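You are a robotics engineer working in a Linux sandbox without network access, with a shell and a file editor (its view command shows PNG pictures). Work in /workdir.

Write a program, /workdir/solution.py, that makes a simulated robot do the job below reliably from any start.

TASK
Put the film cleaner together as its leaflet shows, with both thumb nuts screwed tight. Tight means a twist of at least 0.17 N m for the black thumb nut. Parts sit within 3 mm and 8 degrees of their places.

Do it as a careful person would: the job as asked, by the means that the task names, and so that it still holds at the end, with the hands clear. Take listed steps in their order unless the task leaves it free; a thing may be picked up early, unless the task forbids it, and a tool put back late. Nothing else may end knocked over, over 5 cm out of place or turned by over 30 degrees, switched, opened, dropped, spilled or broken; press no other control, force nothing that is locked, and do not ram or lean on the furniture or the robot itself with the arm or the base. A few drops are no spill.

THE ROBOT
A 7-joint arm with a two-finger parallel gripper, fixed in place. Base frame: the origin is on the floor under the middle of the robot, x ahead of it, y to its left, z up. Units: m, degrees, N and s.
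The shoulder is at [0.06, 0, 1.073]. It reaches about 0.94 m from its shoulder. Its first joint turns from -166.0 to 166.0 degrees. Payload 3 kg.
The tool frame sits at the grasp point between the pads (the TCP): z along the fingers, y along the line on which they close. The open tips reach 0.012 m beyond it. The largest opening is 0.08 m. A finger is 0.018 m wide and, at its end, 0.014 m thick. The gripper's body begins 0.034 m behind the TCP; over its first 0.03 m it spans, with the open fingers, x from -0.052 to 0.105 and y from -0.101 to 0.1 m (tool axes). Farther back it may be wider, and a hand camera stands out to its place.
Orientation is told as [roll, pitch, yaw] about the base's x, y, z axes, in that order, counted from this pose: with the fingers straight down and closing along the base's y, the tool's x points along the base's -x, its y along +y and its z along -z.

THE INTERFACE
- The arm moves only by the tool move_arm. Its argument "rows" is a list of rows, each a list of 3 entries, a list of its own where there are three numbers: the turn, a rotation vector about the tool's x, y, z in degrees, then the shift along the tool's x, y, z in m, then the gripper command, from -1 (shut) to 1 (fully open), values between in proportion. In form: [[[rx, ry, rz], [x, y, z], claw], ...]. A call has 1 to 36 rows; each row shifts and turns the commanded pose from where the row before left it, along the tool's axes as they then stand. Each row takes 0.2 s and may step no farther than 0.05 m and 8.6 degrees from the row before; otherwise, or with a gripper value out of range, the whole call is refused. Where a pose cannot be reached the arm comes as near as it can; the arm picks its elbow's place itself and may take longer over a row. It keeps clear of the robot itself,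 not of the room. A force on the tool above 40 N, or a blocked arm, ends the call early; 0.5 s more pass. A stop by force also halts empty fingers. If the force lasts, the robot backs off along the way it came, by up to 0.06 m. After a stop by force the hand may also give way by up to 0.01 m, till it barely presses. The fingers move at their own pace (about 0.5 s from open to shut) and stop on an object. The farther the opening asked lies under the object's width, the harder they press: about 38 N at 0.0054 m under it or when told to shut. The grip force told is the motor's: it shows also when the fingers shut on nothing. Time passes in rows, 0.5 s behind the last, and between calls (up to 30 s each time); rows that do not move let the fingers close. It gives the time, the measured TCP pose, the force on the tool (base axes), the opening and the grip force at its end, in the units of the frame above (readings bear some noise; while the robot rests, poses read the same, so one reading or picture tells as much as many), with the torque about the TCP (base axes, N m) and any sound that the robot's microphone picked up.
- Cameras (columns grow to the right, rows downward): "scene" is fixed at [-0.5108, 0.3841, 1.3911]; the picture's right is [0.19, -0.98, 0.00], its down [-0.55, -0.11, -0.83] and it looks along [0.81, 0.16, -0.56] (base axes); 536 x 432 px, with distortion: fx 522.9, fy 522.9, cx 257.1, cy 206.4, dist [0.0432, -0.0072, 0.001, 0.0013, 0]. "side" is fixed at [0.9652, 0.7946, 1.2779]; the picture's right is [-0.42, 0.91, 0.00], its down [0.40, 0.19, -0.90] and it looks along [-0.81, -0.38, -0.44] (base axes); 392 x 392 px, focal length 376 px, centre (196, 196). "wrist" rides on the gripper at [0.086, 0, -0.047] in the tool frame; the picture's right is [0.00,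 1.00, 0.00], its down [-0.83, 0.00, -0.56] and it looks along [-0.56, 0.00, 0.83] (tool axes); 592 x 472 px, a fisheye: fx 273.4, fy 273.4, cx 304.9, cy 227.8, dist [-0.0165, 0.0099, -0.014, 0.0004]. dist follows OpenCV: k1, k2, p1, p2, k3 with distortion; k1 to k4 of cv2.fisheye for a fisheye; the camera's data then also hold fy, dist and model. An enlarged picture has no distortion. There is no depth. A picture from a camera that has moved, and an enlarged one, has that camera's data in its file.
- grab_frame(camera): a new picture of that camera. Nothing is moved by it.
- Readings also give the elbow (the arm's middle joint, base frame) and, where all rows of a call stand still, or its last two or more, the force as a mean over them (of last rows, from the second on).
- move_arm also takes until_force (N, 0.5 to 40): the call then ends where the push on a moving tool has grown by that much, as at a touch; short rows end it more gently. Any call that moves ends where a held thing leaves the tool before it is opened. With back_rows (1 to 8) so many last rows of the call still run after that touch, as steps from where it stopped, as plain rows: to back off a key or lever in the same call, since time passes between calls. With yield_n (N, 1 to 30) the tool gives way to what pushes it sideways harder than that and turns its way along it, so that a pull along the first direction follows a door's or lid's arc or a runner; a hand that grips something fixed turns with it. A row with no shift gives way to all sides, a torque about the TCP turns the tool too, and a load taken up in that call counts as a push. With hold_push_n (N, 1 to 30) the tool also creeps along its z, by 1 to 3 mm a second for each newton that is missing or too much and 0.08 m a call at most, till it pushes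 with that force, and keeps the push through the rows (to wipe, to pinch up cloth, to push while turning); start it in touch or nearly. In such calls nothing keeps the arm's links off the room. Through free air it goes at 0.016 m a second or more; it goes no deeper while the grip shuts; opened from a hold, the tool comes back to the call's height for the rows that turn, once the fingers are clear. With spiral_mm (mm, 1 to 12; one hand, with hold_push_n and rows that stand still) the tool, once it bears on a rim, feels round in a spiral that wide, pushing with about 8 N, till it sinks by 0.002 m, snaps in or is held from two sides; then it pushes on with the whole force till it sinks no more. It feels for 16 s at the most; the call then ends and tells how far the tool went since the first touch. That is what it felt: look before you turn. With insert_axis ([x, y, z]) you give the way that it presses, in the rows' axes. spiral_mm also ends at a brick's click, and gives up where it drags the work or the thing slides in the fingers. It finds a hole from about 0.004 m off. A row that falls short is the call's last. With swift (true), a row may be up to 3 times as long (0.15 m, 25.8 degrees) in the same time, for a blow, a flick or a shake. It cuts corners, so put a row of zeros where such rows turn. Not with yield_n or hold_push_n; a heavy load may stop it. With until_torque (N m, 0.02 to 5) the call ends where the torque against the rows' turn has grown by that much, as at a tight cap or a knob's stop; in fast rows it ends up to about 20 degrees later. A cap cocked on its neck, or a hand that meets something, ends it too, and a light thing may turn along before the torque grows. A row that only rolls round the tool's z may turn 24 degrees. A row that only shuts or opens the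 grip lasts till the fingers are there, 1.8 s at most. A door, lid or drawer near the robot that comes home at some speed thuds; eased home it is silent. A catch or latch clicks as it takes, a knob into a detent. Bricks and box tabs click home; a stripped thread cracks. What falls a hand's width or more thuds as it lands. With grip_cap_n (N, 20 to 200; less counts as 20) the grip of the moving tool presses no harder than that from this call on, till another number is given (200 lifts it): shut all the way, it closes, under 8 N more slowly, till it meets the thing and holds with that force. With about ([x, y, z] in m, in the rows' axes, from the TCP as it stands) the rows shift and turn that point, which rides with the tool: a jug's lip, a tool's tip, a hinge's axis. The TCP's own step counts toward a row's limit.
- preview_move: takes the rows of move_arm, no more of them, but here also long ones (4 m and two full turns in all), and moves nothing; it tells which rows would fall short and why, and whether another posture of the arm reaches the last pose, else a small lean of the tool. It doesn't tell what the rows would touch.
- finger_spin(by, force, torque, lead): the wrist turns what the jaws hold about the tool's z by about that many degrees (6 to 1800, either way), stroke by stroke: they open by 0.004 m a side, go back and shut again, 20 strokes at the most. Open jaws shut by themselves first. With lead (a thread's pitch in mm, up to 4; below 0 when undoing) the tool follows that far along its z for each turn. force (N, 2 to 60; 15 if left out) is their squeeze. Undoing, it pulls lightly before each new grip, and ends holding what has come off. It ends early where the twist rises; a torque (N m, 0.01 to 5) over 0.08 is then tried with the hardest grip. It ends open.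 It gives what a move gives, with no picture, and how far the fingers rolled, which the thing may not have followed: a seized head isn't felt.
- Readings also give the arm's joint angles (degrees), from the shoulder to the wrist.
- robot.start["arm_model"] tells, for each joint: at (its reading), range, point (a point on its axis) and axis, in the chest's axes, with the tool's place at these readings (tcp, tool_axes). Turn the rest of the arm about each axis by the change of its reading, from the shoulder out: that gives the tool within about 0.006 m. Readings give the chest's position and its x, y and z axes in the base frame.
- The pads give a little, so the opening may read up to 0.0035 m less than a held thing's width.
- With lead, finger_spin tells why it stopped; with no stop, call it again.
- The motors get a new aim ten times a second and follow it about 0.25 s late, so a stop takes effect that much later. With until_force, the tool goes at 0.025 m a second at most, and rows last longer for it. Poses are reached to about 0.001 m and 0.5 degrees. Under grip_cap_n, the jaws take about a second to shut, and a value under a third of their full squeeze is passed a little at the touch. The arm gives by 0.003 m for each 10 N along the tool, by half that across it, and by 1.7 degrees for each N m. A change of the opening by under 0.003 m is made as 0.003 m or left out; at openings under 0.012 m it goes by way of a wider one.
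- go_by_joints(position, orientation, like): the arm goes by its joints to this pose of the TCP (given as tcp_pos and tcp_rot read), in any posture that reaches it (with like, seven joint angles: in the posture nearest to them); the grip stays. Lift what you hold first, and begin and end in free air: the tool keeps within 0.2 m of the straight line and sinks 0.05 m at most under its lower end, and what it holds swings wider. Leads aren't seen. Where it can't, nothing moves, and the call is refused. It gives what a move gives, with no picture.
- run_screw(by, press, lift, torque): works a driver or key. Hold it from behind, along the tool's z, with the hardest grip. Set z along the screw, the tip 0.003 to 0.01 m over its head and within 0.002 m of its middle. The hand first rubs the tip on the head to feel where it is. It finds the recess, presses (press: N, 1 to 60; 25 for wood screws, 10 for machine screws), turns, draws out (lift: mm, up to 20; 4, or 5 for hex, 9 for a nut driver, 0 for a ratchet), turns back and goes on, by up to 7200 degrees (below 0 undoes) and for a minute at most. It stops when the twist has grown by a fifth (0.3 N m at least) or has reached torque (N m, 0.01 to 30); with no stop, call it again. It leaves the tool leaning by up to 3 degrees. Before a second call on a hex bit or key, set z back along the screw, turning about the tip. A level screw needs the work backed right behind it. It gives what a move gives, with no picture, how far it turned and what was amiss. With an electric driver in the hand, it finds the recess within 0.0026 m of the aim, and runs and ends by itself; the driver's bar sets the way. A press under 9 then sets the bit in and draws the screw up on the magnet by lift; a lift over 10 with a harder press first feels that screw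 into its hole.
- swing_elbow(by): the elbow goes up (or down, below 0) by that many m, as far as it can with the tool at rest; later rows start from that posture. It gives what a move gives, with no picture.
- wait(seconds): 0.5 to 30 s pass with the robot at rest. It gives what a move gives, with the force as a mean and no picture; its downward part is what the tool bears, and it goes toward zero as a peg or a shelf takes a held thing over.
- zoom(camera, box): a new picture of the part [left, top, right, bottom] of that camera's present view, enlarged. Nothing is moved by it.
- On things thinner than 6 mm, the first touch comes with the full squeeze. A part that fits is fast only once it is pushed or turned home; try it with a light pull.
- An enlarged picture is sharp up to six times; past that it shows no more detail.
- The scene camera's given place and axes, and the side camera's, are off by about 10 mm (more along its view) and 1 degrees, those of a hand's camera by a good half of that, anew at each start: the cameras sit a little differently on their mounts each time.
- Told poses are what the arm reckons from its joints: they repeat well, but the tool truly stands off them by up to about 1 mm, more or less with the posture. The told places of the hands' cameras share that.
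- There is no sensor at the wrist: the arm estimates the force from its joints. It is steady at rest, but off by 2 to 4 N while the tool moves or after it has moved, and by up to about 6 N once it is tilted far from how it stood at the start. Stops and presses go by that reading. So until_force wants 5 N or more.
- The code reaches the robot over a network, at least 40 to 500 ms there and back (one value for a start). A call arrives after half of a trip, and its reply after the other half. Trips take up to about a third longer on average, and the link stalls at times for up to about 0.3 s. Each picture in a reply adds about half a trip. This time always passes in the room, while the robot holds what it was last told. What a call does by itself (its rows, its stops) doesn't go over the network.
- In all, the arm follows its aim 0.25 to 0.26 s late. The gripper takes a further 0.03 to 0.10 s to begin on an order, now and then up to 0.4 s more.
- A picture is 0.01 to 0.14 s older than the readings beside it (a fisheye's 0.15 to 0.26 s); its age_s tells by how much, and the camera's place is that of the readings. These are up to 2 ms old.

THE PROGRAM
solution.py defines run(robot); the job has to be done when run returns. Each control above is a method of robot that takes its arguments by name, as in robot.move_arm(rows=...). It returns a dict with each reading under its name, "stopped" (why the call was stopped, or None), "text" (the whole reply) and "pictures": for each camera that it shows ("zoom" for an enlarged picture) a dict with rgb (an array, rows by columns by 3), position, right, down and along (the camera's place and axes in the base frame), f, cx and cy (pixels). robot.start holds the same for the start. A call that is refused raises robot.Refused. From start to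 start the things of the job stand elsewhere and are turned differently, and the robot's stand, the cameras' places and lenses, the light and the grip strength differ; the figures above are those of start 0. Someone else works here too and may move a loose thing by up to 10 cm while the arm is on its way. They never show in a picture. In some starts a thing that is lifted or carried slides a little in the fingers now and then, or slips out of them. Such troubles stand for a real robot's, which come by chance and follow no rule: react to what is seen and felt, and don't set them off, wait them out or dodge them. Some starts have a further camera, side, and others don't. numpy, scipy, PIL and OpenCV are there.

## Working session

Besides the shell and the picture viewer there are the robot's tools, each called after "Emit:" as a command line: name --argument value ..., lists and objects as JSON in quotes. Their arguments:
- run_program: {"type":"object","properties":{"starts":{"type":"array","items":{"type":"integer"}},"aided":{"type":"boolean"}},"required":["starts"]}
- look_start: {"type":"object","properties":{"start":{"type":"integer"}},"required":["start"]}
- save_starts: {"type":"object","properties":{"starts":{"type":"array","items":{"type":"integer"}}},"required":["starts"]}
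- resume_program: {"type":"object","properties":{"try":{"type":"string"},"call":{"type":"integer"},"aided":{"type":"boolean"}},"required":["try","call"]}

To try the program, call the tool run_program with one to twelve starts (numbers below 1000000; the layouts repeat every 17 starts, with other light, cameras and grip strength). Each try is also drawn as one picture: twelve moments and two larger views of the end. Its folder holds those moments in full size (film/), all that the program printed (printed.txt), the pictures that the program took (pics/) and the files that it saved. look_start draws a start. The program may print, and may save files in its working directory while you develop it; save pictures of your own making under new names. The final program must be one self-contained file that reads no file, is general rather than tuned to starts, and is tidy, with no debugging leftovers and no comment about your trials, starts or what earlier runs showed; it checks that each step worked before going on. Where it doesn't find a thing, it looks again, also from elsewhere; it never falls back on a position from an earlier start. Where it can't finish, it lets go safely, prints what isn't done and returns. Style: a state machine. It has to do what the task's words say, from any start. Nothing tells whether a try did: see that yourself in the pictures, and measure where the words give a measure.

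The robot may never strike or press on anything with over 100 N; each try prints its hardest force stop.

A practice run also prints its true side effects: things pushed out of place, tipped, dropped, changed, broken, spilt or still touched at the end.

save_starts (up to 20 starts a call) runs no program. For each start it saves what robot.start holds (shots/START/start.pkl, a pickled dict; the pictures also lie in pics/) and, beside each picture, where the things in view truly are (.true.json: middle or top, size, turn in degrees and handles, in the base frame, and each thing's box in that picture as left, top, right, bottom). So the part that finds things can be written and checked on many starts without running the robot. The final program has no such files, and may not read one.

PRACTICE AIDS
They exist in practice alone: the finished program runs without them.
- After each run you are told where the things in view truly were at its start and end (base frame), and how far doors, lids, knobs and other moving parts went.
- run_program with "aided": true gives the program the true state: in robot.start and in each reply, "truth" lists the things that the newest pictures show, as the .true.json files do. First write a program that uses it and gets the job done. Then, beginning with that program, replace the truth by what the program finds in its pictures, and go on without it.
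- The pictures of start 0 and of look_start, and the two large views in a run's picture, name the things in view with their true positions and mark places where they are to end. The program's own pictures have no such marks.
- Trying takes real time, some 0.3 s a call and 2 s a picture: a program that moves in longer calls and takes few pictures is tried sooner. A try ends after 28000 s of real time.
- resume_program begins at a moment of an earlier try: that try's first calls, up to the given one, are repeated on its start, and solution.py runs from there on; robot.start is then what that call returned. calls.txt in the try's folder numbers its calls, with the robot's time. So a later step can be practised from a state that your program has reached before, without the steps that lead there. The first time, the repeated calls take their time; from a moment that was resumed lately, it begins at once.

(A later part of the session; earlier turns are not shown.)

```bash
cd /workdir && cat src/d1_find.py; cat dev/wrapper.py dev/hook.py dev/x_post.py dev/l.sh; ls runs* -d 2>/dev/null; ls
```

```text
# ---------------------------------------------------------------- finding things

# A part as the pictures show it, and how well they bear it out (0 to 1).
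Find = namedtuple("Find", "part score")
SURE = 0.45

# Where loose parts are sought, in the frame's axes: low over the bench, and all over the frame.
VOXELS = np.vstack([grid((-0.20, 0.46), (-0.25, 0.38), 0.004, np.arange(0.006, 0.04, 0.005)),
                    grid(both(0.13), both(0.09), 0.004, np.arange(0.041, 0.17, 0.005))])


def bodies(parts):
    return [(part.kind.shape, part.pose) for part in parts]


def spot_frame(view, middle, half, step, yaws):
    """The best place for the frame's base plate, by its colour, and how well it stands out."""
    ticks = np.arange(-half, half, step)
    xs, ys = np.meshgrid(middle[0] + ticks, middle[1] + ticks)
    pixels = view.project(np.stack([xs, ys, np.full_like(xs, BENCH_HEIGHT + BASE_TOP)], -1))
    slate = view.sample(view.member("slate"), pixels) * view.covers(pixels)
    ticks = np.arange(-round(0.144 / step), round(0.144 / step) + 1) * step
    offsets = np.stack(np.meshgrid(ticks, ticks), -1)
    options = []
    for yaw in yaws:
        outside = np.max(np.abs(offsets @ turn(Z, yaw)[:2, :2]) - FRAME.high[:2], axis=2)
        plate, border = outside < 0, (outside > 0.002) & (outside < 0.025)
        response = cv2.filter2D(slate, -1, (plate / plate.sum() - border / border.sum()).astype(np.float32))
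        best = np.unravel_index(response.argmax(), response.shape)
        options.append((response[best], upright([xs[best], ys[best], BENCH_HEIGHT], yaw)))
    return max(options, key=lambda option: option[0])


def find_leaflet(views, frame):
    """Where the leaflet stands, by the white margin along its lower edge and its sides."""
    along, up = np.linspace(-0.2, 0.2, 40), np.linspace(0.01, 0.1, 10)[:, None] * unit(LEAFLET_SLOPE)
    margin = np.vstack([np.outer(along, X) + 0.005 * unit(LEAFLET_SLOPE), up + 0.205 * X, up - 0.205 * X])
    beside = np.vstack([np.outer(along, X) - 0.005 * Y, up + 0.216 * X, up - 0.216 * X])

    def contrast(pose):
        total = 0.0
        for view in views:
            inner, outer = (view.project(apply(frame @ pose, points)) for points in (margin, beside))
            paper = view.member("paper")
            total += np.sum((view.lookup(paper, inner) - view.lookup(paper, outer)) * view.covers(inner))
        return total / len(views) / len(margin)

    pose = BENCH_BACK
    for step in (0.004, 0.001):
        pose = max((pose @ shift(y=k * step) @ turn(Z, 400 * step * j)
                    for k in range(-25, 26) for j in range(-7, 8)), key=contrast)
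        pose = max((pose @ shift(x=k * step) for k in range(-45, 46)), key=contrast)
    edged, _, _ = align(views, LEAFLET, frame @ pose, hider([(FRAME, frame)]), (0.005, 0.004, 0.003, 0.002, 0.002),
                        (0.004, 0.004, 0.0001, 0.01, 0.01, 1.5))
    return edged @ shift(y=-LEAFLET_CARD), contrast(pose)


def align(views, shape, guess, hidden, reaches, spread, axes=None, colour=None, start=(0, 0, 0)):
    """Moves a shape from a guess to where the views show it, starting with a given shift.

    The spread gives the expected shifts (m) and turns (degrees) along the axes, the base's if none.
    """
    pivot = shift(*guess[:3, 3])
    if axes is not None:
        pivot[:3, :3] = axes[:3, :3]
    local = inverse(pivot) @ guess
    sightings = [(view, shape, lambda changes, seen=inverse(view.pose) @ pivot: seen @ twist(changes) @ local)
                 for view in views]
    spread = [*spread[:3], *np.radians(spread[3:])]
    changes, support, detail = fit(sightings, spread, reaches, hidden, colour, [*start, 0, 0, 0])
    return pivot @ twist(changes) @ local, support, detail


def anchor(view, frame, hidden):
    """Corrects the pose of a close-up by the frame's edges in it."""
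    seen, _, _ = align([view], FRAME, frame, hidden, (0.003, 0.002, 0.0015, 0.001, 0.001),
                       (0.0012, 0.0012, 0.0012, 0.03, 0.03, 0.1))
    view.carrier = frame @ inverse(seen) @ view.carrier


def filled(views, part, hidden):
    """How much of what should be seen of a part has its colour."""
    points = apply(part.pose, part.kind.core)
    values = []
    for view in views:
        pixels = view.project(points)
        pixels = pixels[view.covers(pixels) & ~hidden(view, points)]
        values.extend(view.lookup(view.member(part.kind.colour), pixels))
    return np.sum(values) / max(len(values), 0.2 * len(points))


def match(views, guess, hidden, reaches, spread=(0.01, 0.01, 0.01, 6, 6, 17), axes=None, start=(0, 0, 0)):
    """Finds a part near a guess. A roll keeps the guess's turn about its own axis."""
    kind = guess.kind
    pose, support, detail = align(views, kind.shape, guess.pose, hidden, reaches, spread, axes, kind.colour, start)
    if kind in ROLLS:
        pose[:3, 1] = unit(np.cross(guess.pose[:3, 2], pose[:3, 0]))
        pose[:3, 2] = np.cross(pose[:3, 0], pose[:3, 1])
    part = Part(kind, pose)
    if views[0].lens is None:
        sheen = 0.45 if kind is NUT else 0.0
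        return Find(part, (0.6 * support + 0.4 * detail) * min(1.0, sheen + filled(views, part, hidden) / 0.6))
    return Find(part, (0.8 * support + 0.2 * detail) * filled(views, part, hidden))


def best_of(finds):
    return max(finds, key=lambda find: find.score)


def long_guesses(kind, cloud):
    """Poses of a roll or the bridge along the fullest line through a cloud, and its points."""
    half, thick = kind.core[:, 0].max(), kind.shape.high[1] + 0.003
    ends = cloud[np.random.default_rng(0).integers(len(cloud), size=(150, 2))]
    middles, axes = ends.mean(axis=1), unit(ends[:, 1] - ends[:, 0])
    for _ in range(4):
        offsets = cloud - middles[:, None]
        along = np.einsum("ijk,ik->ij", offsets, axes)
        near = (np.abs(along) < half + 0.02) & (np.sum(offsets ** 2, axis=2) - along ** 2 < thick ** 2)
        near = near[np.argmax(near.sum(axis=1) * (np.abs(axes[:, 2]) < 0.9))]
        middles = cloud[near].mean(axis=0, keepdims=True)
        axes = np.linalg.svd(cloud[near] - middles, full_matrices=False)[2][:1]
    middle, axis = middles[0], axes[0]
    low, high = np.percentile((cloud[near] - middle) @ axis, [1, 99])
    places = [(low + high) / 2] + ([low + half, high - half] if abs(high - low - 2 * half) > 0.012 else [])
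    rolls = (0, 45, 90, -45) if kind is BRIDGE and middle[2] > BENCH_HEIGHT + 0.011 else (0,)
    return [upright(middle + place * axis, heading(axis)) @ turn(Y, slant(axis) - 90) @ turn(X, roll)
            for place in places for roll in rolls], near


def small_guesses(kind, cloud, views):
    """Poses of a block or nut where a cloud is most like a blob, and the points there."""
    contrast = 0.0
    for view in views:
        local, member = apply(inverse(view.pose), cloud)[:, None], view.member(kind.colour)
        inner, outer = (view.lookup(member, view.pixels(local + ring(radius, 0.0, 10))).mean(axis=1)
                        for radius in (0.005, 0.018))
        contrast += np.maximum(inner - outer, 0) ** 2 * view.covers(view.pixels(local[:, 0]))
    middle = cloud[np.argmax(contrast)]
    near = np.linalg.norm((cloud - middle) * [1, 1, 0.5], axis=1) < 0.016
    tips = [0] * 4 if kind is BLOCK else [90] * 4 + [0]
    return [upright(middle - 0.002 * Z, 45 * k) @ turn(X, tip) for k, tip in enumerate(tips)], near


def settled(part, top):
    """A roll or the bridge that is all but flat on the bench, laid flat; others no lower than they can be."""
    pose, height = part.pose.copy(), part.kind.shape.high[2]
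    if part.kind in SMALL:
        pose[2, 3] = max(pose[2, 3], top + 0.0075)
    elif pose[2, 3] + 0.05 * abs(pose[2, 0]) < top + height + 0.0025:
        pose = upright([*pose[:2, 3], top + height], heading(pose[:3, 0]))
    return Part(part.kind, pose)


def plausible(part, things, mirages):
    """From 1 down to 0, as a part reaches into other things or is where a look has found nothing."""
    core = apply(part.pose, part.kind.core)
    inside = np.any([shape.depth(apply(inverse(pose), core)) < 0 for shape, pose in things], axis=0)
    refuted = sum(other.kind is part.kind and distance(other.pose, part.pose) < 0.012 for other in mirages)
    return ramp(inside.mean(), 0.4, 0.1) * 0.75 ** refuted


def find_parts(views, frame, leaflet, seated, mirages):
    """The loose parts that the views agree on."""
    voxels = apply(frame, VOXELS)
    pixels = [view.project(voxels).astype(np.float32) for view in views]
    inside = np.array([view.covers(spots) for view, spots in zip(views, pixels)])
    found = []
    for kind in KINDS:
        alike = [part for part in seated if part.kind is kind]
        wanted = kind.count - len(alike)
        if not wanted:
            continue
        things = [(FRAME, frame), (FITTINGS, frame)] + bodies(seated + [find.part for find in found])
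        hidden = hider(things)
        before = hider([(LEAFLET, leaflet)] + bodies(alike))
        votes = inside * [view.lookup(view.member(kind.colour), spots) for view, spots in zip(views, pixels)]
        likely = np.flatnonzero(votes.sum(axis=0) > 1.2)
        cloud, votes = voxels[likely], votes[:, likely]
        seen = inside[:, likely] & [~hidden(view, cloud) & ~before(view, 2 * cloud - view.eye) for view in views]
        cloud = cloud[np.sum(votes * seen, axis=0) > np.maximum(1.2, 0.65 * seen.sum(axis=0))]
        finds = []
        for _ in range(wanted + (8 if kind is NUT else 3)):
            if len(cloud) < 8 or sum(find.score > 0.7 for find in finds) >= wanted:
                break
            guesses, near = small_guesses(kind, cloud, views) if kind in SMALL else long_guesses(kind, cloud)
            rough = best_of(match(views, Part(kind, pose), hidden, (0.008, 0.006, 0.004)) for pose in guesses)
            find = match(views, rough.part, hidden, (0.004, 0.003, 0.002))
            find = Find(find.part, find.score * plausible(find.part, things, mirages))
            if find.score > SURE:
                near |= kind.shape.depth(apply(inverse(find.part.pose), cloud)) < 0.006
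            cloud = cloud[~near]
            twins = [other for other in finds if distance(find.part.pose, other.part.pose) < 0.014]
            finds = [other for other in finds if not any(other is twin for twin in twins)] + [best_of(twins + [find])]
        finds = [find for find in finds if find.score > 0.3
                 and all(distance(find.part.pose, part.pose) > 0.012 for part in alike)]
        found += sorted(finds, key=lambda find: -find.score)[:wanted]
    return [settled(find.part, frame[2, 3]) for find in found]


def pinpoint(views, kind, poses, hidden, slack, spread, axes=None, tries=2):
    """Finds in close-ups a part that is within some slack (along the axes) of one of the poses."""
    shifts = np.array(corners(*(np.linspace(-half, half, 2 * round(half / 0.0014) + 1) for half in slack)))
    doubt = 0.04 * np.sum((shifts / slack) ** 2, axis=1)
    turned = shifts if axes is None else shifts @ axes[:3, :3].T
    scores = np.array([scan(views, kind.shape, pose, hidden, turned) - doubt for pose in poses])
    reaches = (0.002, 0.0015, 0.001, 0.001, 0.0007)
    return [match(views, Part(kind, poses[k]), hidden, reaches, spread, axes, shifts[scores[k].argmax()])
            for k in np.argsort(-scores.max(axis=1))[:tries]]


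def find_lie(views, part, hidden, floating):
    """Tries every way in which a block or nut can lie. Floating tells how far a pose is from rest."""
    kind = part.kind
    middle = np.maximum(part.pose[:3, 3], [-9, -9, BENCH_HEIGHT + 0.010])
    poses = [upright(middle, yaw) @ rest.pose for rest in kind.rests for yaw in rest.yaws]
    finds = pinpoint(views, kind, poses, hidden, (0.009, 0.009, 0.006), (0.006, 0.006, 0.004, 10, 10, 10), tries=12)
    return best_of(Find(find.part, find.score - 30 * np.clip(floating(find.part) - 0.002, 0, 0.004)) for find in finds)


def find_held(view, held, tool, hidden):
    """A part in the fingers, which may have slid or swung between the pads."""
    kind, spread = held.kind, (0.0006, 0.001, 0.0006, 1.5, 2, 1.5)
    find, = pinpoint([view], kind, [tool @ held.pose], hidden, (0.003, 0.0015, 0.003), spread, tool)
    spread = (0.003, 0.001, 0.003, 1.5, 2, 1.5)
    swings = [tool @ turn(Y, pitch) @ held.pose for pitch in np.arange(-30, 31, 5 if kind in SMALL else 2)]
    slid = best_of(pinpoint([view], kind, swings, hidden, (0.010, 0.0015, 0.008), spread, tool, 4))
    return slid if slid.score > find.score + 0.06 else find


def find_near(views, part, hidden):
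    """A part that is about where it was seen before."""
    poses = [about(part.pose[:3, 3], yaw) @ part.pose for yaw in (0, -2, 2, -4, 4)]
    return best_of(pinpoint(views, part.kind, poses, hidden, (0.007, 0.007, 0.003), (0.004, 0.004, 0.001, 1.5, 1.5, 3)))


def find_seated(views, kind, seat, hidden):
    """A part in or a little above its seat."""
    poses = [raised(seat, 0.003) @ turn(Z, yaw) for yaw in ((0, 10, 20) if kind is NUT else (0,))]
    return best_of(pinpoint(views, kind, poses, hidden, (0.003, 0.003, 0.006), (0.003, 0.003, 0.005, 4, 4, 4), seat))


class FingerEdges:
    """Some sharp edges of the fingers, which tie the camera's mount to the tool."""

    def __init__(self, gap):
        ends = np.vstack([(FINGER_EDGES + gap / 2 * Y) * [1, side, 1] for side in (-1, 1)])
        self.points = np.linspace(ends[:, 0], ends[:, 1], 14)[1:-1].reshape(-1, 3)
        self.tangents = np.tile(unit(ends[:, 1] - ends[:, 0]), (12, 1))

    def outline(self, _eye):
        return self.points, self.tangents, np.zeros_like(self.points), np.zeros(len(self.points), bool)


class Camera:
    """The hand's camera. Its true mount and the tint of the bench are measured on the job."""

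    def __init__(self, robot, arm):
        self.robot, self.arm = robot, arm
        picture = robot.start["pictures"]["wrist"]
        self.mount = self.told_mount = inverse(arm.pose) @ told_pose(picture)
        self.lens = View(picture, self)
        self.bench = self.bench_tint = None

    def wide(self):
        return View(self.robot.grab_frame(camera="wrist")["pictures"]["wrist"], self, self.arm.gap)

    def close(self, points, margin=0.012):
        """An enlarged picture of where these points are, as far as they are in view."""
        local = apply(inverse(self.arm.pose @ self.mount), points)
        pixels = self.lens.pixels(local[:, None] + ring(margin, 0.0, 8)).reshape(-1, 2)
        pixels = pixels[self.lens.covers(pixels)]
        if len(pixels) < 8:
            return self.wide()
        middle = (pixels.min(axis=0) + pixels.max(axis=0)) / 2
        half = np.clip(np.ptp(pixels, axis=0).max() / 2, 40, 175)
        middle = np.clip(middle, half, self.lens.size - half)
        window = [int(edge) for edge in (*(middle - half), *(middle + half))]
        return View(self.robot.zoom(camera="wrist", box=window)["pictures"]["zoom"], self, self.arm.gap)

    def rough_mounts(self, fingers):
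        """For each depth, the mount that puts the fingers where they are seen; the likeliest first."""
        edges, aside, options = FingerEdges(fingers.gap), grid(both(0.018), both(0.018), 0.0007, [0.0]), []
        for depth in np.arange(-0.021, 0.022, 0.003):
            self.mount = self.told_mount @ shift(z=depth)
            scores = scan([fingers], edges, fingers.carrier, None, -aside @ fingers.pose[:3, :3].T)
            options.append((scores.max(), self.mount @ shift(*aside[scores.argmax()])))
        return [mount for _, mount in sorted(options, key=lambda option: -option[0])]

    def calibrate(self, frame, wides, closes, fingers):
        """Fits the mount and the frame's pose from several beginnings. Returns that pose and its support."""
        fits, yaws = [], heading(frame[:3, 0]) + np.arange(-3, 3.1, 1.0)
        for view, self.mount in zip(itertools.cycle(wides), self.rough_mounts(fingers)):
            fits.append(self.fit_mount(spot_frame(view, frame[:2, 3], 0.2, 0.002, yaws)[1], wides, closes, fingers))
            if sum(support > 0.7 for support, _, _ in fits) == 2:
                break
        support, self.mount, frame = max(fits, key=lambda fitted: fitted[0])
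        return frame, support

    def fit_mount(self, frame, wides, closes, fingers):
        """Moves the mount and the frame together till all pictures agree."""
        mixed = wides[:2] + closes
        for views, weight, sink, reaches in ((wides, 0, 0.002, (12, 12, 8, 8, 6, 4, 4, 3, 2)),
                                             (mixed, 0, 0.005, (3, 2, 2, 1, 1, 0.7)),
                                             (mixed, 8, 0.003, (2, 1.5, 1, 1, 0.7))):
            def moved(changes, frame=frame):
                return frame @ twist([*changes[6:9], 0, 0, changes[9]])

            def frame_seen(view):
                return lambda changes: inverse(view.pose @ twist(changes[:6])) @ moved(changes)

            def tool_seen(changes):
                return inverse(self.mount @ twist(changes[:6]))

            sightings = [(view, FRAME, frame_seen(view)) for view in views]
            sightings += [(fingers, FingerEdges(fingers.gap), tool_seen)] * weight
            spread = [0.003] * 3 + [0.008] * 3 + [0.01, 0.01, sink, 0.03]
            changes, support, _ = fit(sightings, spread, np.array(reaches) / 1000)
            self.mount, frame = self.mount @ twist(changes[:6]), moved(changes)
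        return support, self.mount, frame

    def learn_bench(self, view, frame):
        self.bench = apply(frame, grid((-0.18, 0.40), (-0.20, 0.20), 0.005, [0.0]))
        pixels = view.project(self.bench)
        log = np.log(view.lookup(view.rgb, pixels[view.covers(pixels)]) + 8)
        self.bench_tint = np.median(log - log.mean(axis=1, keepdims=True), axis=0)
exec(open('/workdir/dev/hook.py').read())
# development wrapper: logs states, fits and truth; exec'd by solution.py
import glob,pickle,time,os,json
for _f in sorted(glob.glob('/workdir/src/*.py')): exec(compile(open(_f).read(),_f,'exec'))
np.set_printoptions(precision=1,suppress=True,linewidth=200,floatmode='fixed')
NAME={'white adhesive roll':WHITE_ROLL,'blue tacky roll':BLUE_ROLL,'red pressure block':BLOCK,'yellow bridge':BRIDGE,'black thumb nut':NUT}
LOG=open('log.txt','w'); JL=open('joints.txt','w'); JOB=None; SNAP=[]
def log(*a): print(f'[{Spy.n:3d} {Spy.t:5.0f}]',*a,file=LOG,flush=True)
class Spy:
    n=0; t=0; truth=None
    def __init__(s,r): s._r=r; s.start=r.start; s.Refused=r.Refused
    def __getattr__(s,name):
        def call(**k):
            r=getattr(s._r,name)(**k); Spy.n+=1; Spy.t=r.get('t',Spy.t)
            if 'joint angles' in r and name not in('zoom','grab_frame'): print(Spy.n,name,np.array(r['joint angles']),'elbow',np.array(r['elbow'])*1000,'tcp',np.array(r['tcp_pos'])*1000,np.array(r['tcp_rot']),file=JL,flush=True)
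            if r.get('truth'): Spy.truth=r['truth']
            for p in (r.get('pictures') or {}).values(): p['n']=Spy.n
            if r.get('stopped') or r.get('sound') or name in('finger_spin','go_by_joints'): log('   >',name,{a:b for a,b in k.items() if a!='rows'},r.get('stopped'),r.get('sound'),r.get('fingers rolled',''),'F',r.get('wrist_force'),'gap',r.get('finger_gap'),'tcp',B(np.array(r['tcp_pos'])) if 'tcp_pos' in r else '')
            return r
        return call
def B(p): return apply(inverse(JOB.frame),p)*1000 if JOB.frame is not None else p
def P(T):
    T=inverse(JOB.frame)@T; return f'{T[:3,3]*1000} yaw {heading(T[:3,0]):.1f} xz {90-slant(T[:3,0]):.1f} tilt {slant(T[:3,2]):.1f}'
def T(T_):
    T_=inverse(JOB.frame)@T_; return f'{T_[:3,3]*1000} z{T_[:3,2]*100} cam {heading(T_[:3,0]):.0f}'
def H(h): return f'{h[:3,3]*1000} rot {np.degrees(Rotation.from_matrix(h[:3,:3]).as_rotvec())}'
def tr(part):
    c=[t for t in Spy.truth or [] if NAME.get(t['name']) is part.kind]
    if not c: return ''
    t=min(c,key=lambda t:np.linalg.norm(np.array(t['centre'])-part.pose[:3,3]))
    return f"ERR {JOB.frame[:3,:3].T@(part.pose[:3,3]-t['centre'])*1000} dyaw {wrapped(heading(part.pose[:3,0])-t['yaw'],30 if part.kind is NUT else 180):.1f} ttilt {t['tilt']}"
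_vi=View.__init__
def _v(s,picture,*a,**k): _vi(s,picture,*a,**k); s.n=picture.get('n',0)
View.__init__=_v
def snap(tag,views,parts,**k):
    SNAP.append(dict(tag=tag,n=Spy.n,views=[(v.n,v.gap) for v in views],parts=[(KINDS.index(p.kind),p.pose) for p in parts],frame=JOB.frame,leaflet=JOB.leaflet,
        mount=JOB.camera.mount,told=JOB.camera.told_mount,tint=JOB.camera.bench_tint,seated=len(JOB.seated),loose=[(KINDS.index(p.kind),p.pose) for p in JOB.loose],truth=Spy.truth,**k))
    pickle.dump(SNAP,open('snap.pkl','wb'))
def wrap(owner,name,after):
    f=owner[name] if isinstance(owner,dict) else getattr(owner,name)
    def g(*a,**k):
        t0=time.process_time(); r=f(*a,**k); after(r,time.process_time()-t0,*a,**k); return r
    owner.__setitem__(name,g) if isinstance(owner,dict) else setattr(owner,name,g)
G=globals()
wrap(G,'spot_frame',lambda r,dt,*a:log(f'  spot {r[0]:.2f}',r[1][:2,3]*1000,round(heading(r[1][:3,0])),f'{dt:.1f}s'))
wrap(G,'find_leaflet',lambda r,dt,*a:log(f'  leaflet {r[1]:.2f}',P(r[0]),f'{dt:.1f}s'))
def _fp(r,dt,views,*a):
    log(f'  found {len(r)} in {len(views)} views {dt:.1f}s:',' | '.join(f'{p.kind.colour} {B(p.pose[:3,3]).round().astype(int)}' for p in r)); snap('survey',views,r)
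wrap(G,'find_parts',_fp)
def _fl(r,dt,views,part,*a): log(f'  lie {r.score:.2f} rank {rank_of(r.part)}',P(r.part.pose),tr(r.part),f'{dt:.1f}s'); snap('lie',views,[r.part],guess=part.pose)
wrap(G,'find_lie',_fl)
wrap(Camera,'calibrate',lambda r,dt,s,*a:log(f'  calib {r[1]:.2f}',r[0][:3,3]*1000,f'{heading(r[0][:3,0]):.2f} mount',H(inverse(s.told_mount)@s.mount),'shoulder',apply(inverse(r[0]),s.arm.shoulder)*1000,f'{dt:.1f}s'))
def _al(r,dt,views,shape,guess,*a,**k):
    if shape is FRAME: log(f'  frame {r[1]:.2f}',H(inverse(guess)@r[0]))
wrap(G,'align',_al)
def _fh(r,dt,view,held,tool,hidden):
    b=held.pose; h=inverse(tool)@r.part.pose; snap('held',[view],[r.part],guess=tool@b,tool=tool)
    log(f'  held {r.score:.2f} moved',(h-b)[:3,3]*1000,'rot',b[:3,:3]@rotation_between(b,h),'gap',JOB.arm.gap,JOB.arm.reading['grip_force'],tr(r.part))
wrap(G,'find_held',_fh)
def _fn(r,dt,views,part,hidden):
    snap('near',views,[r.part],guess=part.pose)
    log(f'  near {r.score:.2f} moved',JOB.frame[:3,:3].T@(r.part.pose-part.pose)[:3,3]*1000,f'{angle_between(r.part.pose,part.pose):.1f}',tr(r.part))
wrap(G,'find_near',_fn)
def _os(r,dt,s,views,step,before): log(f'  seat {step.kind.colour} {r[0].score:.2f} off',r[1]*1000,f'askew {r[2]:.1f}',tr(r[0].part)); snap('seat',views,[r[0].part])
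wrap(Job,'off_seat',_os)
wrap(Job,'lower',lambda r,dt,s,goal,f:log(f'  lowered, {r*1000:.1f} above; err',s.frame[:3,:3].T@(s.arm.pose-goal)[:3,3]*1000,rotation_between(goal,s.arm.pose),'F',s.frame[:3,:3].T@s.arm.force,T(goal)))
wrap(Job,'tighten',lambda r,dt,s:log(f'  borne {s.borne:.2f}',np.array(ROLLED[-34:])*100))
ROLLED=[]
wrap(Arm,'roll',lambda r,dt,s,d,*a,**k:ROLLED.clear() if d<0 else ROLLED.append(r))
def state(name):
    f=getattr(Job,name)
    def g(s):
        log(name.upper(),len(s.seated)); t0=time.process_time()
        try: r=f(s)
        except Exception as e: log('  !!',repr(e)); raise
        if name=='plan' and r is State.APPROACH:
            t=s.task; log(f'  task {t.part.kind.colour} seats={t.seats} cost {t.cost:.1f} play {(t.grasp.gap-t.grasp.width)*1000:.0f} w {t.grasp.width*1000:.0f} hold',t.grasp.hold[:3,3]*1000,'tool',T(t.part.pose@t.grasp.hold),'' if t.shove is None else f'SHOVE {s.frame[:3,:3].T@t.shove*1000}',f'{time.process_time()-t0:.1f}s')
        return r
    setattr(Job,name,g)
for _s in State:
    if _s is not State.END: state(_s.name.lower())
def run(robot):
    global JOB
    JOB=Job(Spy(robot)); JOB.run(); log('END cpu',round(time.process_time()))

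_fc=Job.final_check
def _final(s):
    f=G['filled']; vals=[]
    G['filled']=lambda *a:(vals.append(f(*a)),vals[-1])[1]
    try: return _fc(s)
    finally: G['filled']=f; log('  final',np.array(vals)*10)
Job.final_check=_final
exec(open('/workdir/dev/hook.py').read())
def run(robot):
    arm=Arm(robot)
    def show(*t): print(*t,np.array(arm.reading['joint angles']),np.array(arm.reading['elbow'])*1000,np.array(arm.reading['tcp_pos'])*1000,arm.reading['tcp_rot'],arm.force)
    def ring(b,r,h):
        p=arm.shoulder+[*r*turn(Z,b)[:2,0],h]; return downward(p,arm.easy_yaw(p))
    def pv(tag,*goals):
        poses=[arm.pose]
        for g in goals: poses+=arm.between(poses[-1],g,0.045)
        r=robot.preview_move(rows=[[rotation_between(a, b).tolist(), (inverse(a) @ b)[:3, 3].tolist(), 1.0] for a, b in itertools.pairwise(poses)]); print(tag,'::',{k:v for k,v in r.items() if k!='pictures'})
    pv('front',ring(60,0.5,0.05))
    b=heading(arm.pose[:3,3]-arm.shoulder)
    for w in ((b+5,0.6,0.08),(150,0.55,0.12),(175,0.48,0.2),(175,0.25,0.25),(175,0.05,0.25)):
        show(w,arm.follow([ring(*w)])); arm.lift_elbow(); show('  lifted')
    robot.grab_frame(camera='wrist')
    for w in ((60,0.05,0.25),):
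        p=ring(*w)[:3,3]; print('like',arm.posture(ring(*w)))
        try: arm.take_posture(p,arm.easy_yaw(p)); show('joints')
        except robot.Refused as e: print('refused',e)
    robot.grab_frame(camera='wrist')
    show('out',arm.follow([ring(60,0.3,0.2),ring(60,0.5,0.05)]))
    pv('front',ring(90,0.5,0.05))
#!/bin/bash
# compact log: l.sh RUNDIR [pattern]
sed -e 's/the force on the tool changed by as much as was asked.*tool got/TOUCH/; s/; the commanded pose is now the measured one//; s/np.float64//g; s/{.by.*lead.: 1.0}//; s/the twist at the wrist rose to the torque asked for/TWIST/; s/ None//g; s/  */ /g' $1/log.txt | grep -v '\] [A-Z_]* [0-9]$' | grep -E "${2:-.}" | cut -c1-${3:-170}
runs
dev
pics
runs
shots
solution.py
src
start0
```

```bash
cd /workdir && bash dev/l.sh runs/034_start115 . 200 | tail -45; sed -n '/^48[0-9] \|^49[0-9] \|^50[0-9] /p' runs/034_start115/joints.txt | cut -c1-170
```

```text
[341 559] held 1.00 moved [-0.0 1.9 0.3] rot [ 0.3 -0.3 0.3] gap 0.0252 35.7 ERR [-0.0 -1.8 0.9] dyaw 0.2 ttilt 1
[344 564] held 0.90 moved [-0.3 -0.4 0.2] rot [ 0.2 -0.0 0.1] gap 0.0252 36.2 ERR [-0.4 -1.7 0.9] dyaw -0.2 ttilt 1
[344 564] frame 0.81 [ 0.2 -0.1 0.0] rot [ 0.0 -0.0 -0.0]
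[347 568] lowered, 0.4 above; err [-0.1 0.1 0.4] [-0.2 -0.1 -0.1] F [-0.1 2.0 1.0] [ 30.4 1.7 143.1] z[ 0.6 -0.9 -100.0] cam 0
[357 582] frame 0.84 [0.6 0.1 0.1] rot [ 0.0 -0.0 -0.0]
[357 582] frame 0.83 [ 0.1 1.2 -0.1] rot [ 0.0 0.0 -0.1]
[357 582] seat yellow 0.99 off [ 0.4 -0.1 0.0] askew 0.6 ERR [ 0.4 -1.3 1.4] dyaw 0.2 ttilt 0
[366 597] found 2 in 4 views 0.5s: black [ 234 -171 8] | black [99 90 7]
[370 609] lie 0.80 rank 0 [ 233.3 -170.2 7.7] yaw 57.0 xz 0.5 tilt 0.6 ERR [ 0.2 -0.1 1.0] dyaw -0.9 ttilt 0 1.1s
[370 609] task black seats=True cost 0.0 play 16 w 23 hold [0.0 0.0 8.7] tool [ 233.3 -170.3 16.4] z[ 0.0 1.0 -100.0] cam -78 0.4s
[374 616] near 0.97 moved [-0.6 -0.6 0.2] 0.3 ERR [-0.4 -0.7 1.2] dyaw -0.7 ttilt 0
[376 618] near 0.97 moved [-0.6 -0.7 0.5] 1.4 ERR [-0.4 -0.9 1.5] dyaw 0.4 ttilt 0
[380 622] held 0.93 moved [-0.4 0.8 -0.6] rot [0.2 0.1 0.0] gap 0.0231 35.6 ERR [-0.1 -1.4 0.8] dyaw 0.3 ttilt 0
[383 629] held 0.91 moved [-0.3 0.1 -0.3] rot [0.0 0.1 0.0] gap 0.0231 36.0 ERR [ 0.0 -2.0 1.5] dyaw 0.2 ttilt 1
[383 629] frame 0.91 [-0.3 0.1 0.1] rot [-0.0 -0.0 -0.0]
[386 633] > move_arm {'until_force': 5} stopped in row 4: TOUCH F [-0.3, 0.4, 3.2] gap 0.0231 tcp [-87.2 -0.0 159.9]
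[386 633] lowered, 1.6 above; err [-0.0 -0.3 1.6] [ 0.2 -0.2 -0.1] F [-0.5 0.1 3.2] [-87.1 0.2 158.3] z[ -0.5 0.1 -100.0] cam -45
[393 674] > finger_spin 360.0 F [-1.5, -0.1, 0.8] gap 0.0372 tcp [-88.3 1.3 152.1]
[395 703] > finger_spin 360.0 F [0.4, 0.1, 1.5] gap 0.0375 tcp [-87.8 1.0 153.2]
[397 733] > finger_spin 360.0 F [0.0, 0.4, 0.9] gap 0.0375 tcp [-88.5 1.5 153.0]
[399 762] > finger_spin 360.0 F [0.7, -0.6, 0.8] gap 0.0372 tcp [-88.1 1.3 154.1]
[401 792] > finger_spin 360.0 F [-0.5, -1.7, 1.3] gap 0.0372 tcp [-88.2 1.8 153.6]
[403 821] > finger_spin TWIST 237.0 F [1.1, -0.3, 1.0] gap 0.0369 tcp [-88.2 1.5 154.5]
[420 838] borne 0.30 [-14.0 -10.0 -10.0 -13.0 -18.0 -11.0 1.0 14.0 29.0 29.0]
[425 844] frame 1.00 [-0.3 0.3 -0.0] rot [-0.0 -0.0 -0.0]
[425 844] frame 0.80 [ 0.3 0.3 -0.0] rot [-0.0 0.0 -0.0]
[425 844] seat black 0.99 off [-0.2 -0.4 -0.6] askew 0.0 ERR [-0.4 -1.6 0.3] dyaw 0.9 ttilt 0
[435 858] found 1 in 4 views 0.4s: black [99 90 7]
[439 867] lie 0.98 rank 0 [98.2 90.2 6.8] yaw 47.4 xz -0.3 tilt 0.3 ERR [ 0.6 -1.4 0.2] dyaw 0.5 ttilt 0 1.0s
[439 867] task black seats=False cost 4.7 play 16 w 23 hold [0.1 0.5 8.6] tool [97.9 90.7 15.5] z[ 10.8 -17.8 -97.8] cam -58 1.0s
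[443 873] near 0.95 moved [-0.6 -0.0 0.4] 1.5 ERR [-0.0 -1.4 0.6] dyaw -1.1 ttilt 0
[445 875] near 0.97 moved [-0.5 -0.1 1.4] 1.2 ERR [ 0.1 -1.5 1.6] dyaw -0.7 ttilt 0
[449 879] held 0.98 moved [-0.2 1.1 -0.2] rot [ 0.4 0.3 -0.0] gap 0.0231 36.0 ERR [-0.4 -1.6 0.9] dyaw -0.9 ttilt 0
[451 889] > move_arm {} stopped in row 32: the held thing left the tool F [-0.6, -1.2, -2.2] gap 0.0 tcp [ -29.8 -132.1 64.2]
[451 889] !! Setback('the arm stopped: stopped in row 32: the held thing left the tool')
[462 907] found 1 in 4 views 0.4s: black [ 44 -100 11]
[466 918] lie 0.88 rank 2 [ 44.0 -99.4 11.5] yaw 111.5 xz 17.9 tilt 89.7 ERR [ 1.0 -0.9 0.9] dyaw -2.4 ttilt 90 1.1s
[466 918] task black seats=False cost 12.3 play 16 w 15 hold [4.8 2.6 0.0] tool [ 42.6 -95.9 15.4] z[ 0.6 0.0 -100.0] cam -69 1.3s
[470 929] near 0.93 moved [-1.0 -0.3 0.1] 2.9 ERR [ 0.0 -1.1 1.0] dyaw 0.5 ttilt 90
[472 931] near 0.96 moved [-1.0 -0.4 0.2] 2.6 ERR [ 0.0 -1.3 1.1] dyaw 0.2 ttilt 90
[476 936] held 0.55 moved [-0.0 0.9 -0.1] rot [ 0.7 0.2 -0.0] gap 0.0147 36.5 ERR [ 0.1 -1.1 1.4] dyaw 3.4 ttilt 89
[479 942] held 0.98 moved [ 0.5 -0.6 -0.2] rot [ 0.1 30.0 -0.2] gap 0.0147 36.1 ERR [-0.8 -1.9 1.5] dyaw 0.8 ttilt 90
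[482 949] > move_arm {'until_force': 6} stopped in row 5: TOUCH F [-0.2, 0.9, 0.6] gap 0.0147 tcp [ -29.2 -128.0 17.2]
[482 949] lowered, 1.0 above; err [-0.1 0.0 1.0] [-0.3 -0.2 -0.1] F [-0.8 0.5 0.6] [ -29.1 -128.0 16.2] z[ 10.7 44.4 -89.0] cam -106
[498 967] !! IndexError('too many indices for array: array is 1-dimensional, but 2 were indexed')
480 move_arm [123.7  46.2 -58.3 150.7 136.7  25.6 -84.2] elbow [ -25.1  253.9 1260.0] tcp [355.1 254.5 776.6] [  0.8 -27.0  29.2]
481 move_arm [122.7  49.3 -56.5 150.0 139.8  28.3 -85.4] elbow [ -26.9  264.0 1245.0] tcp [355.2 253.5 762.1] [  1.2 -27.3  29.5]
482 move_arm [122.4  50.2 -55.8 149.7 140.7  28.7 -85.5] elbow [ -28.1  267.1 1240.1] tcp [355.1 254.2 757.6] [  1.2 -27.4  29.5]
483 move_arm [122.4  50.2 -55.8 149.7 140.7  28.7 -85.5] elbow [ -28.1  267.1 1240.1] tcp [355.1 254.2 757.6] [  1.2 -27.4  29.5]
484 move_arm [122.4  50.2 -55.8 149.7 140.7  28.7 -85.5] elbow [ -28.1  267.1 1240.1] tcp [355.1 254.2 757.6] [  1.2 -27.4  29.5]
485 move_arm [125.4  46.4 -58.8 152.3 139.0  26.8 -85.7] elbow [ -32.1  250.9 1259.9] tcp [347.5 249.2 775.4] [  1.2 -27.4  29.4]
486 move_arm [131.0  40.2 -64.3 155.9 136.4  23.1 -85.9] elbow [ -35.9  223.0 1291.1] tcp [335.5 241.9 801.9] [  1.2 -27.4  29.4]
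487 move_arm [131.0  40.3 -64.3 155.9 136.4  23.1 -85.9] elbow [ -36.2  224.0 1290.9] tcp [335.5 241.9 801.9] [  1.2 -27.4  29.4]
488 move_arm [ 164.8    7.5 -108.7  152.4  140.9   -6.8 -114.4] elbow [  66.0   79.1 1390.0] tcp [335.6 242.6 898.6] [  1.1 -27.2  29.6]
489 move_arm [  24.8   11.6   22.8  123.4  164.7  -32.7 -151.1] elbow [ 172.0   87.1 1367.1] tcp [387.3 295.8 940.0] [  0.5 -14.6  29.6]
490 swing_elbow [  24.6   11.5   22.9  123.5  164.9  -32.5 -151.3] elbow [ 171.9   86.1 1368.2] tcp [387.2 295.8 940.0] [  0.6 -14.7  29.6]
491 move_arm [  21.9   11.5   24.8  123.5  164.8  -32.6 -152.7] elbow [ 173.1   83.1 1367.9] tcp [391.1 291.6 941.4] [  0.6 -14.7  30.1]
492 move_arm [  20.6   11.5   25.5  123.4  164.9  -32.6 -153.4] elbow [ 175.0   81.1 1368.1] tcp [394.1 288.4 941.2] [  0.6 -14.7  30.1]
493 swing_elbow [  20.7   11.5   25.4  123.4  164.9  -32.6 -153.3] elbow [ 175.0   81.1 1368.1] tcp [393.9 288.5 941.2] [  0.6 -14.7  30.1]
494 move_arm [  18.8   11.7   26.8  123.2  164.8  -32.8 -154.4] elbow [ 177.1   78.9 1368.0] tcp [397.1 286.3 942.5] [  0.6 -14.7  30.6]
495 move_arm [  18.7   11.9   26.7  123.0  164.2  -32.4 -154.6] elbow [ 178.2   79.0 1367.2] tcp [400.9 285.8 941.4] [  0.3 -15.1  31.2]
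496 swing_elbow [  18.7   11.9   26.7  123.0  164.1  -32.4 -154.6] elbow [ 178.2   79.0 1367.2] tcp [400.8 285.8 941.4] [  0.3 -15.1  31.2]
497 move_arm [  17.9   11.9   27.2  122.8  164.7  -32.5 -156.4] elbow [ 179.0   78.0 1366.9] tcp [401.9 285.6 942.5] [  0.3 -15.1  32.2]
498 move_arm [  18.0   12.3   27.1  122.4  164.4  -32.6 -156.2] elbow [ 180.8   79.0 1366.0] tcp [403.8 286.6 942.0] [  0.3 -15.0  32.2]
```

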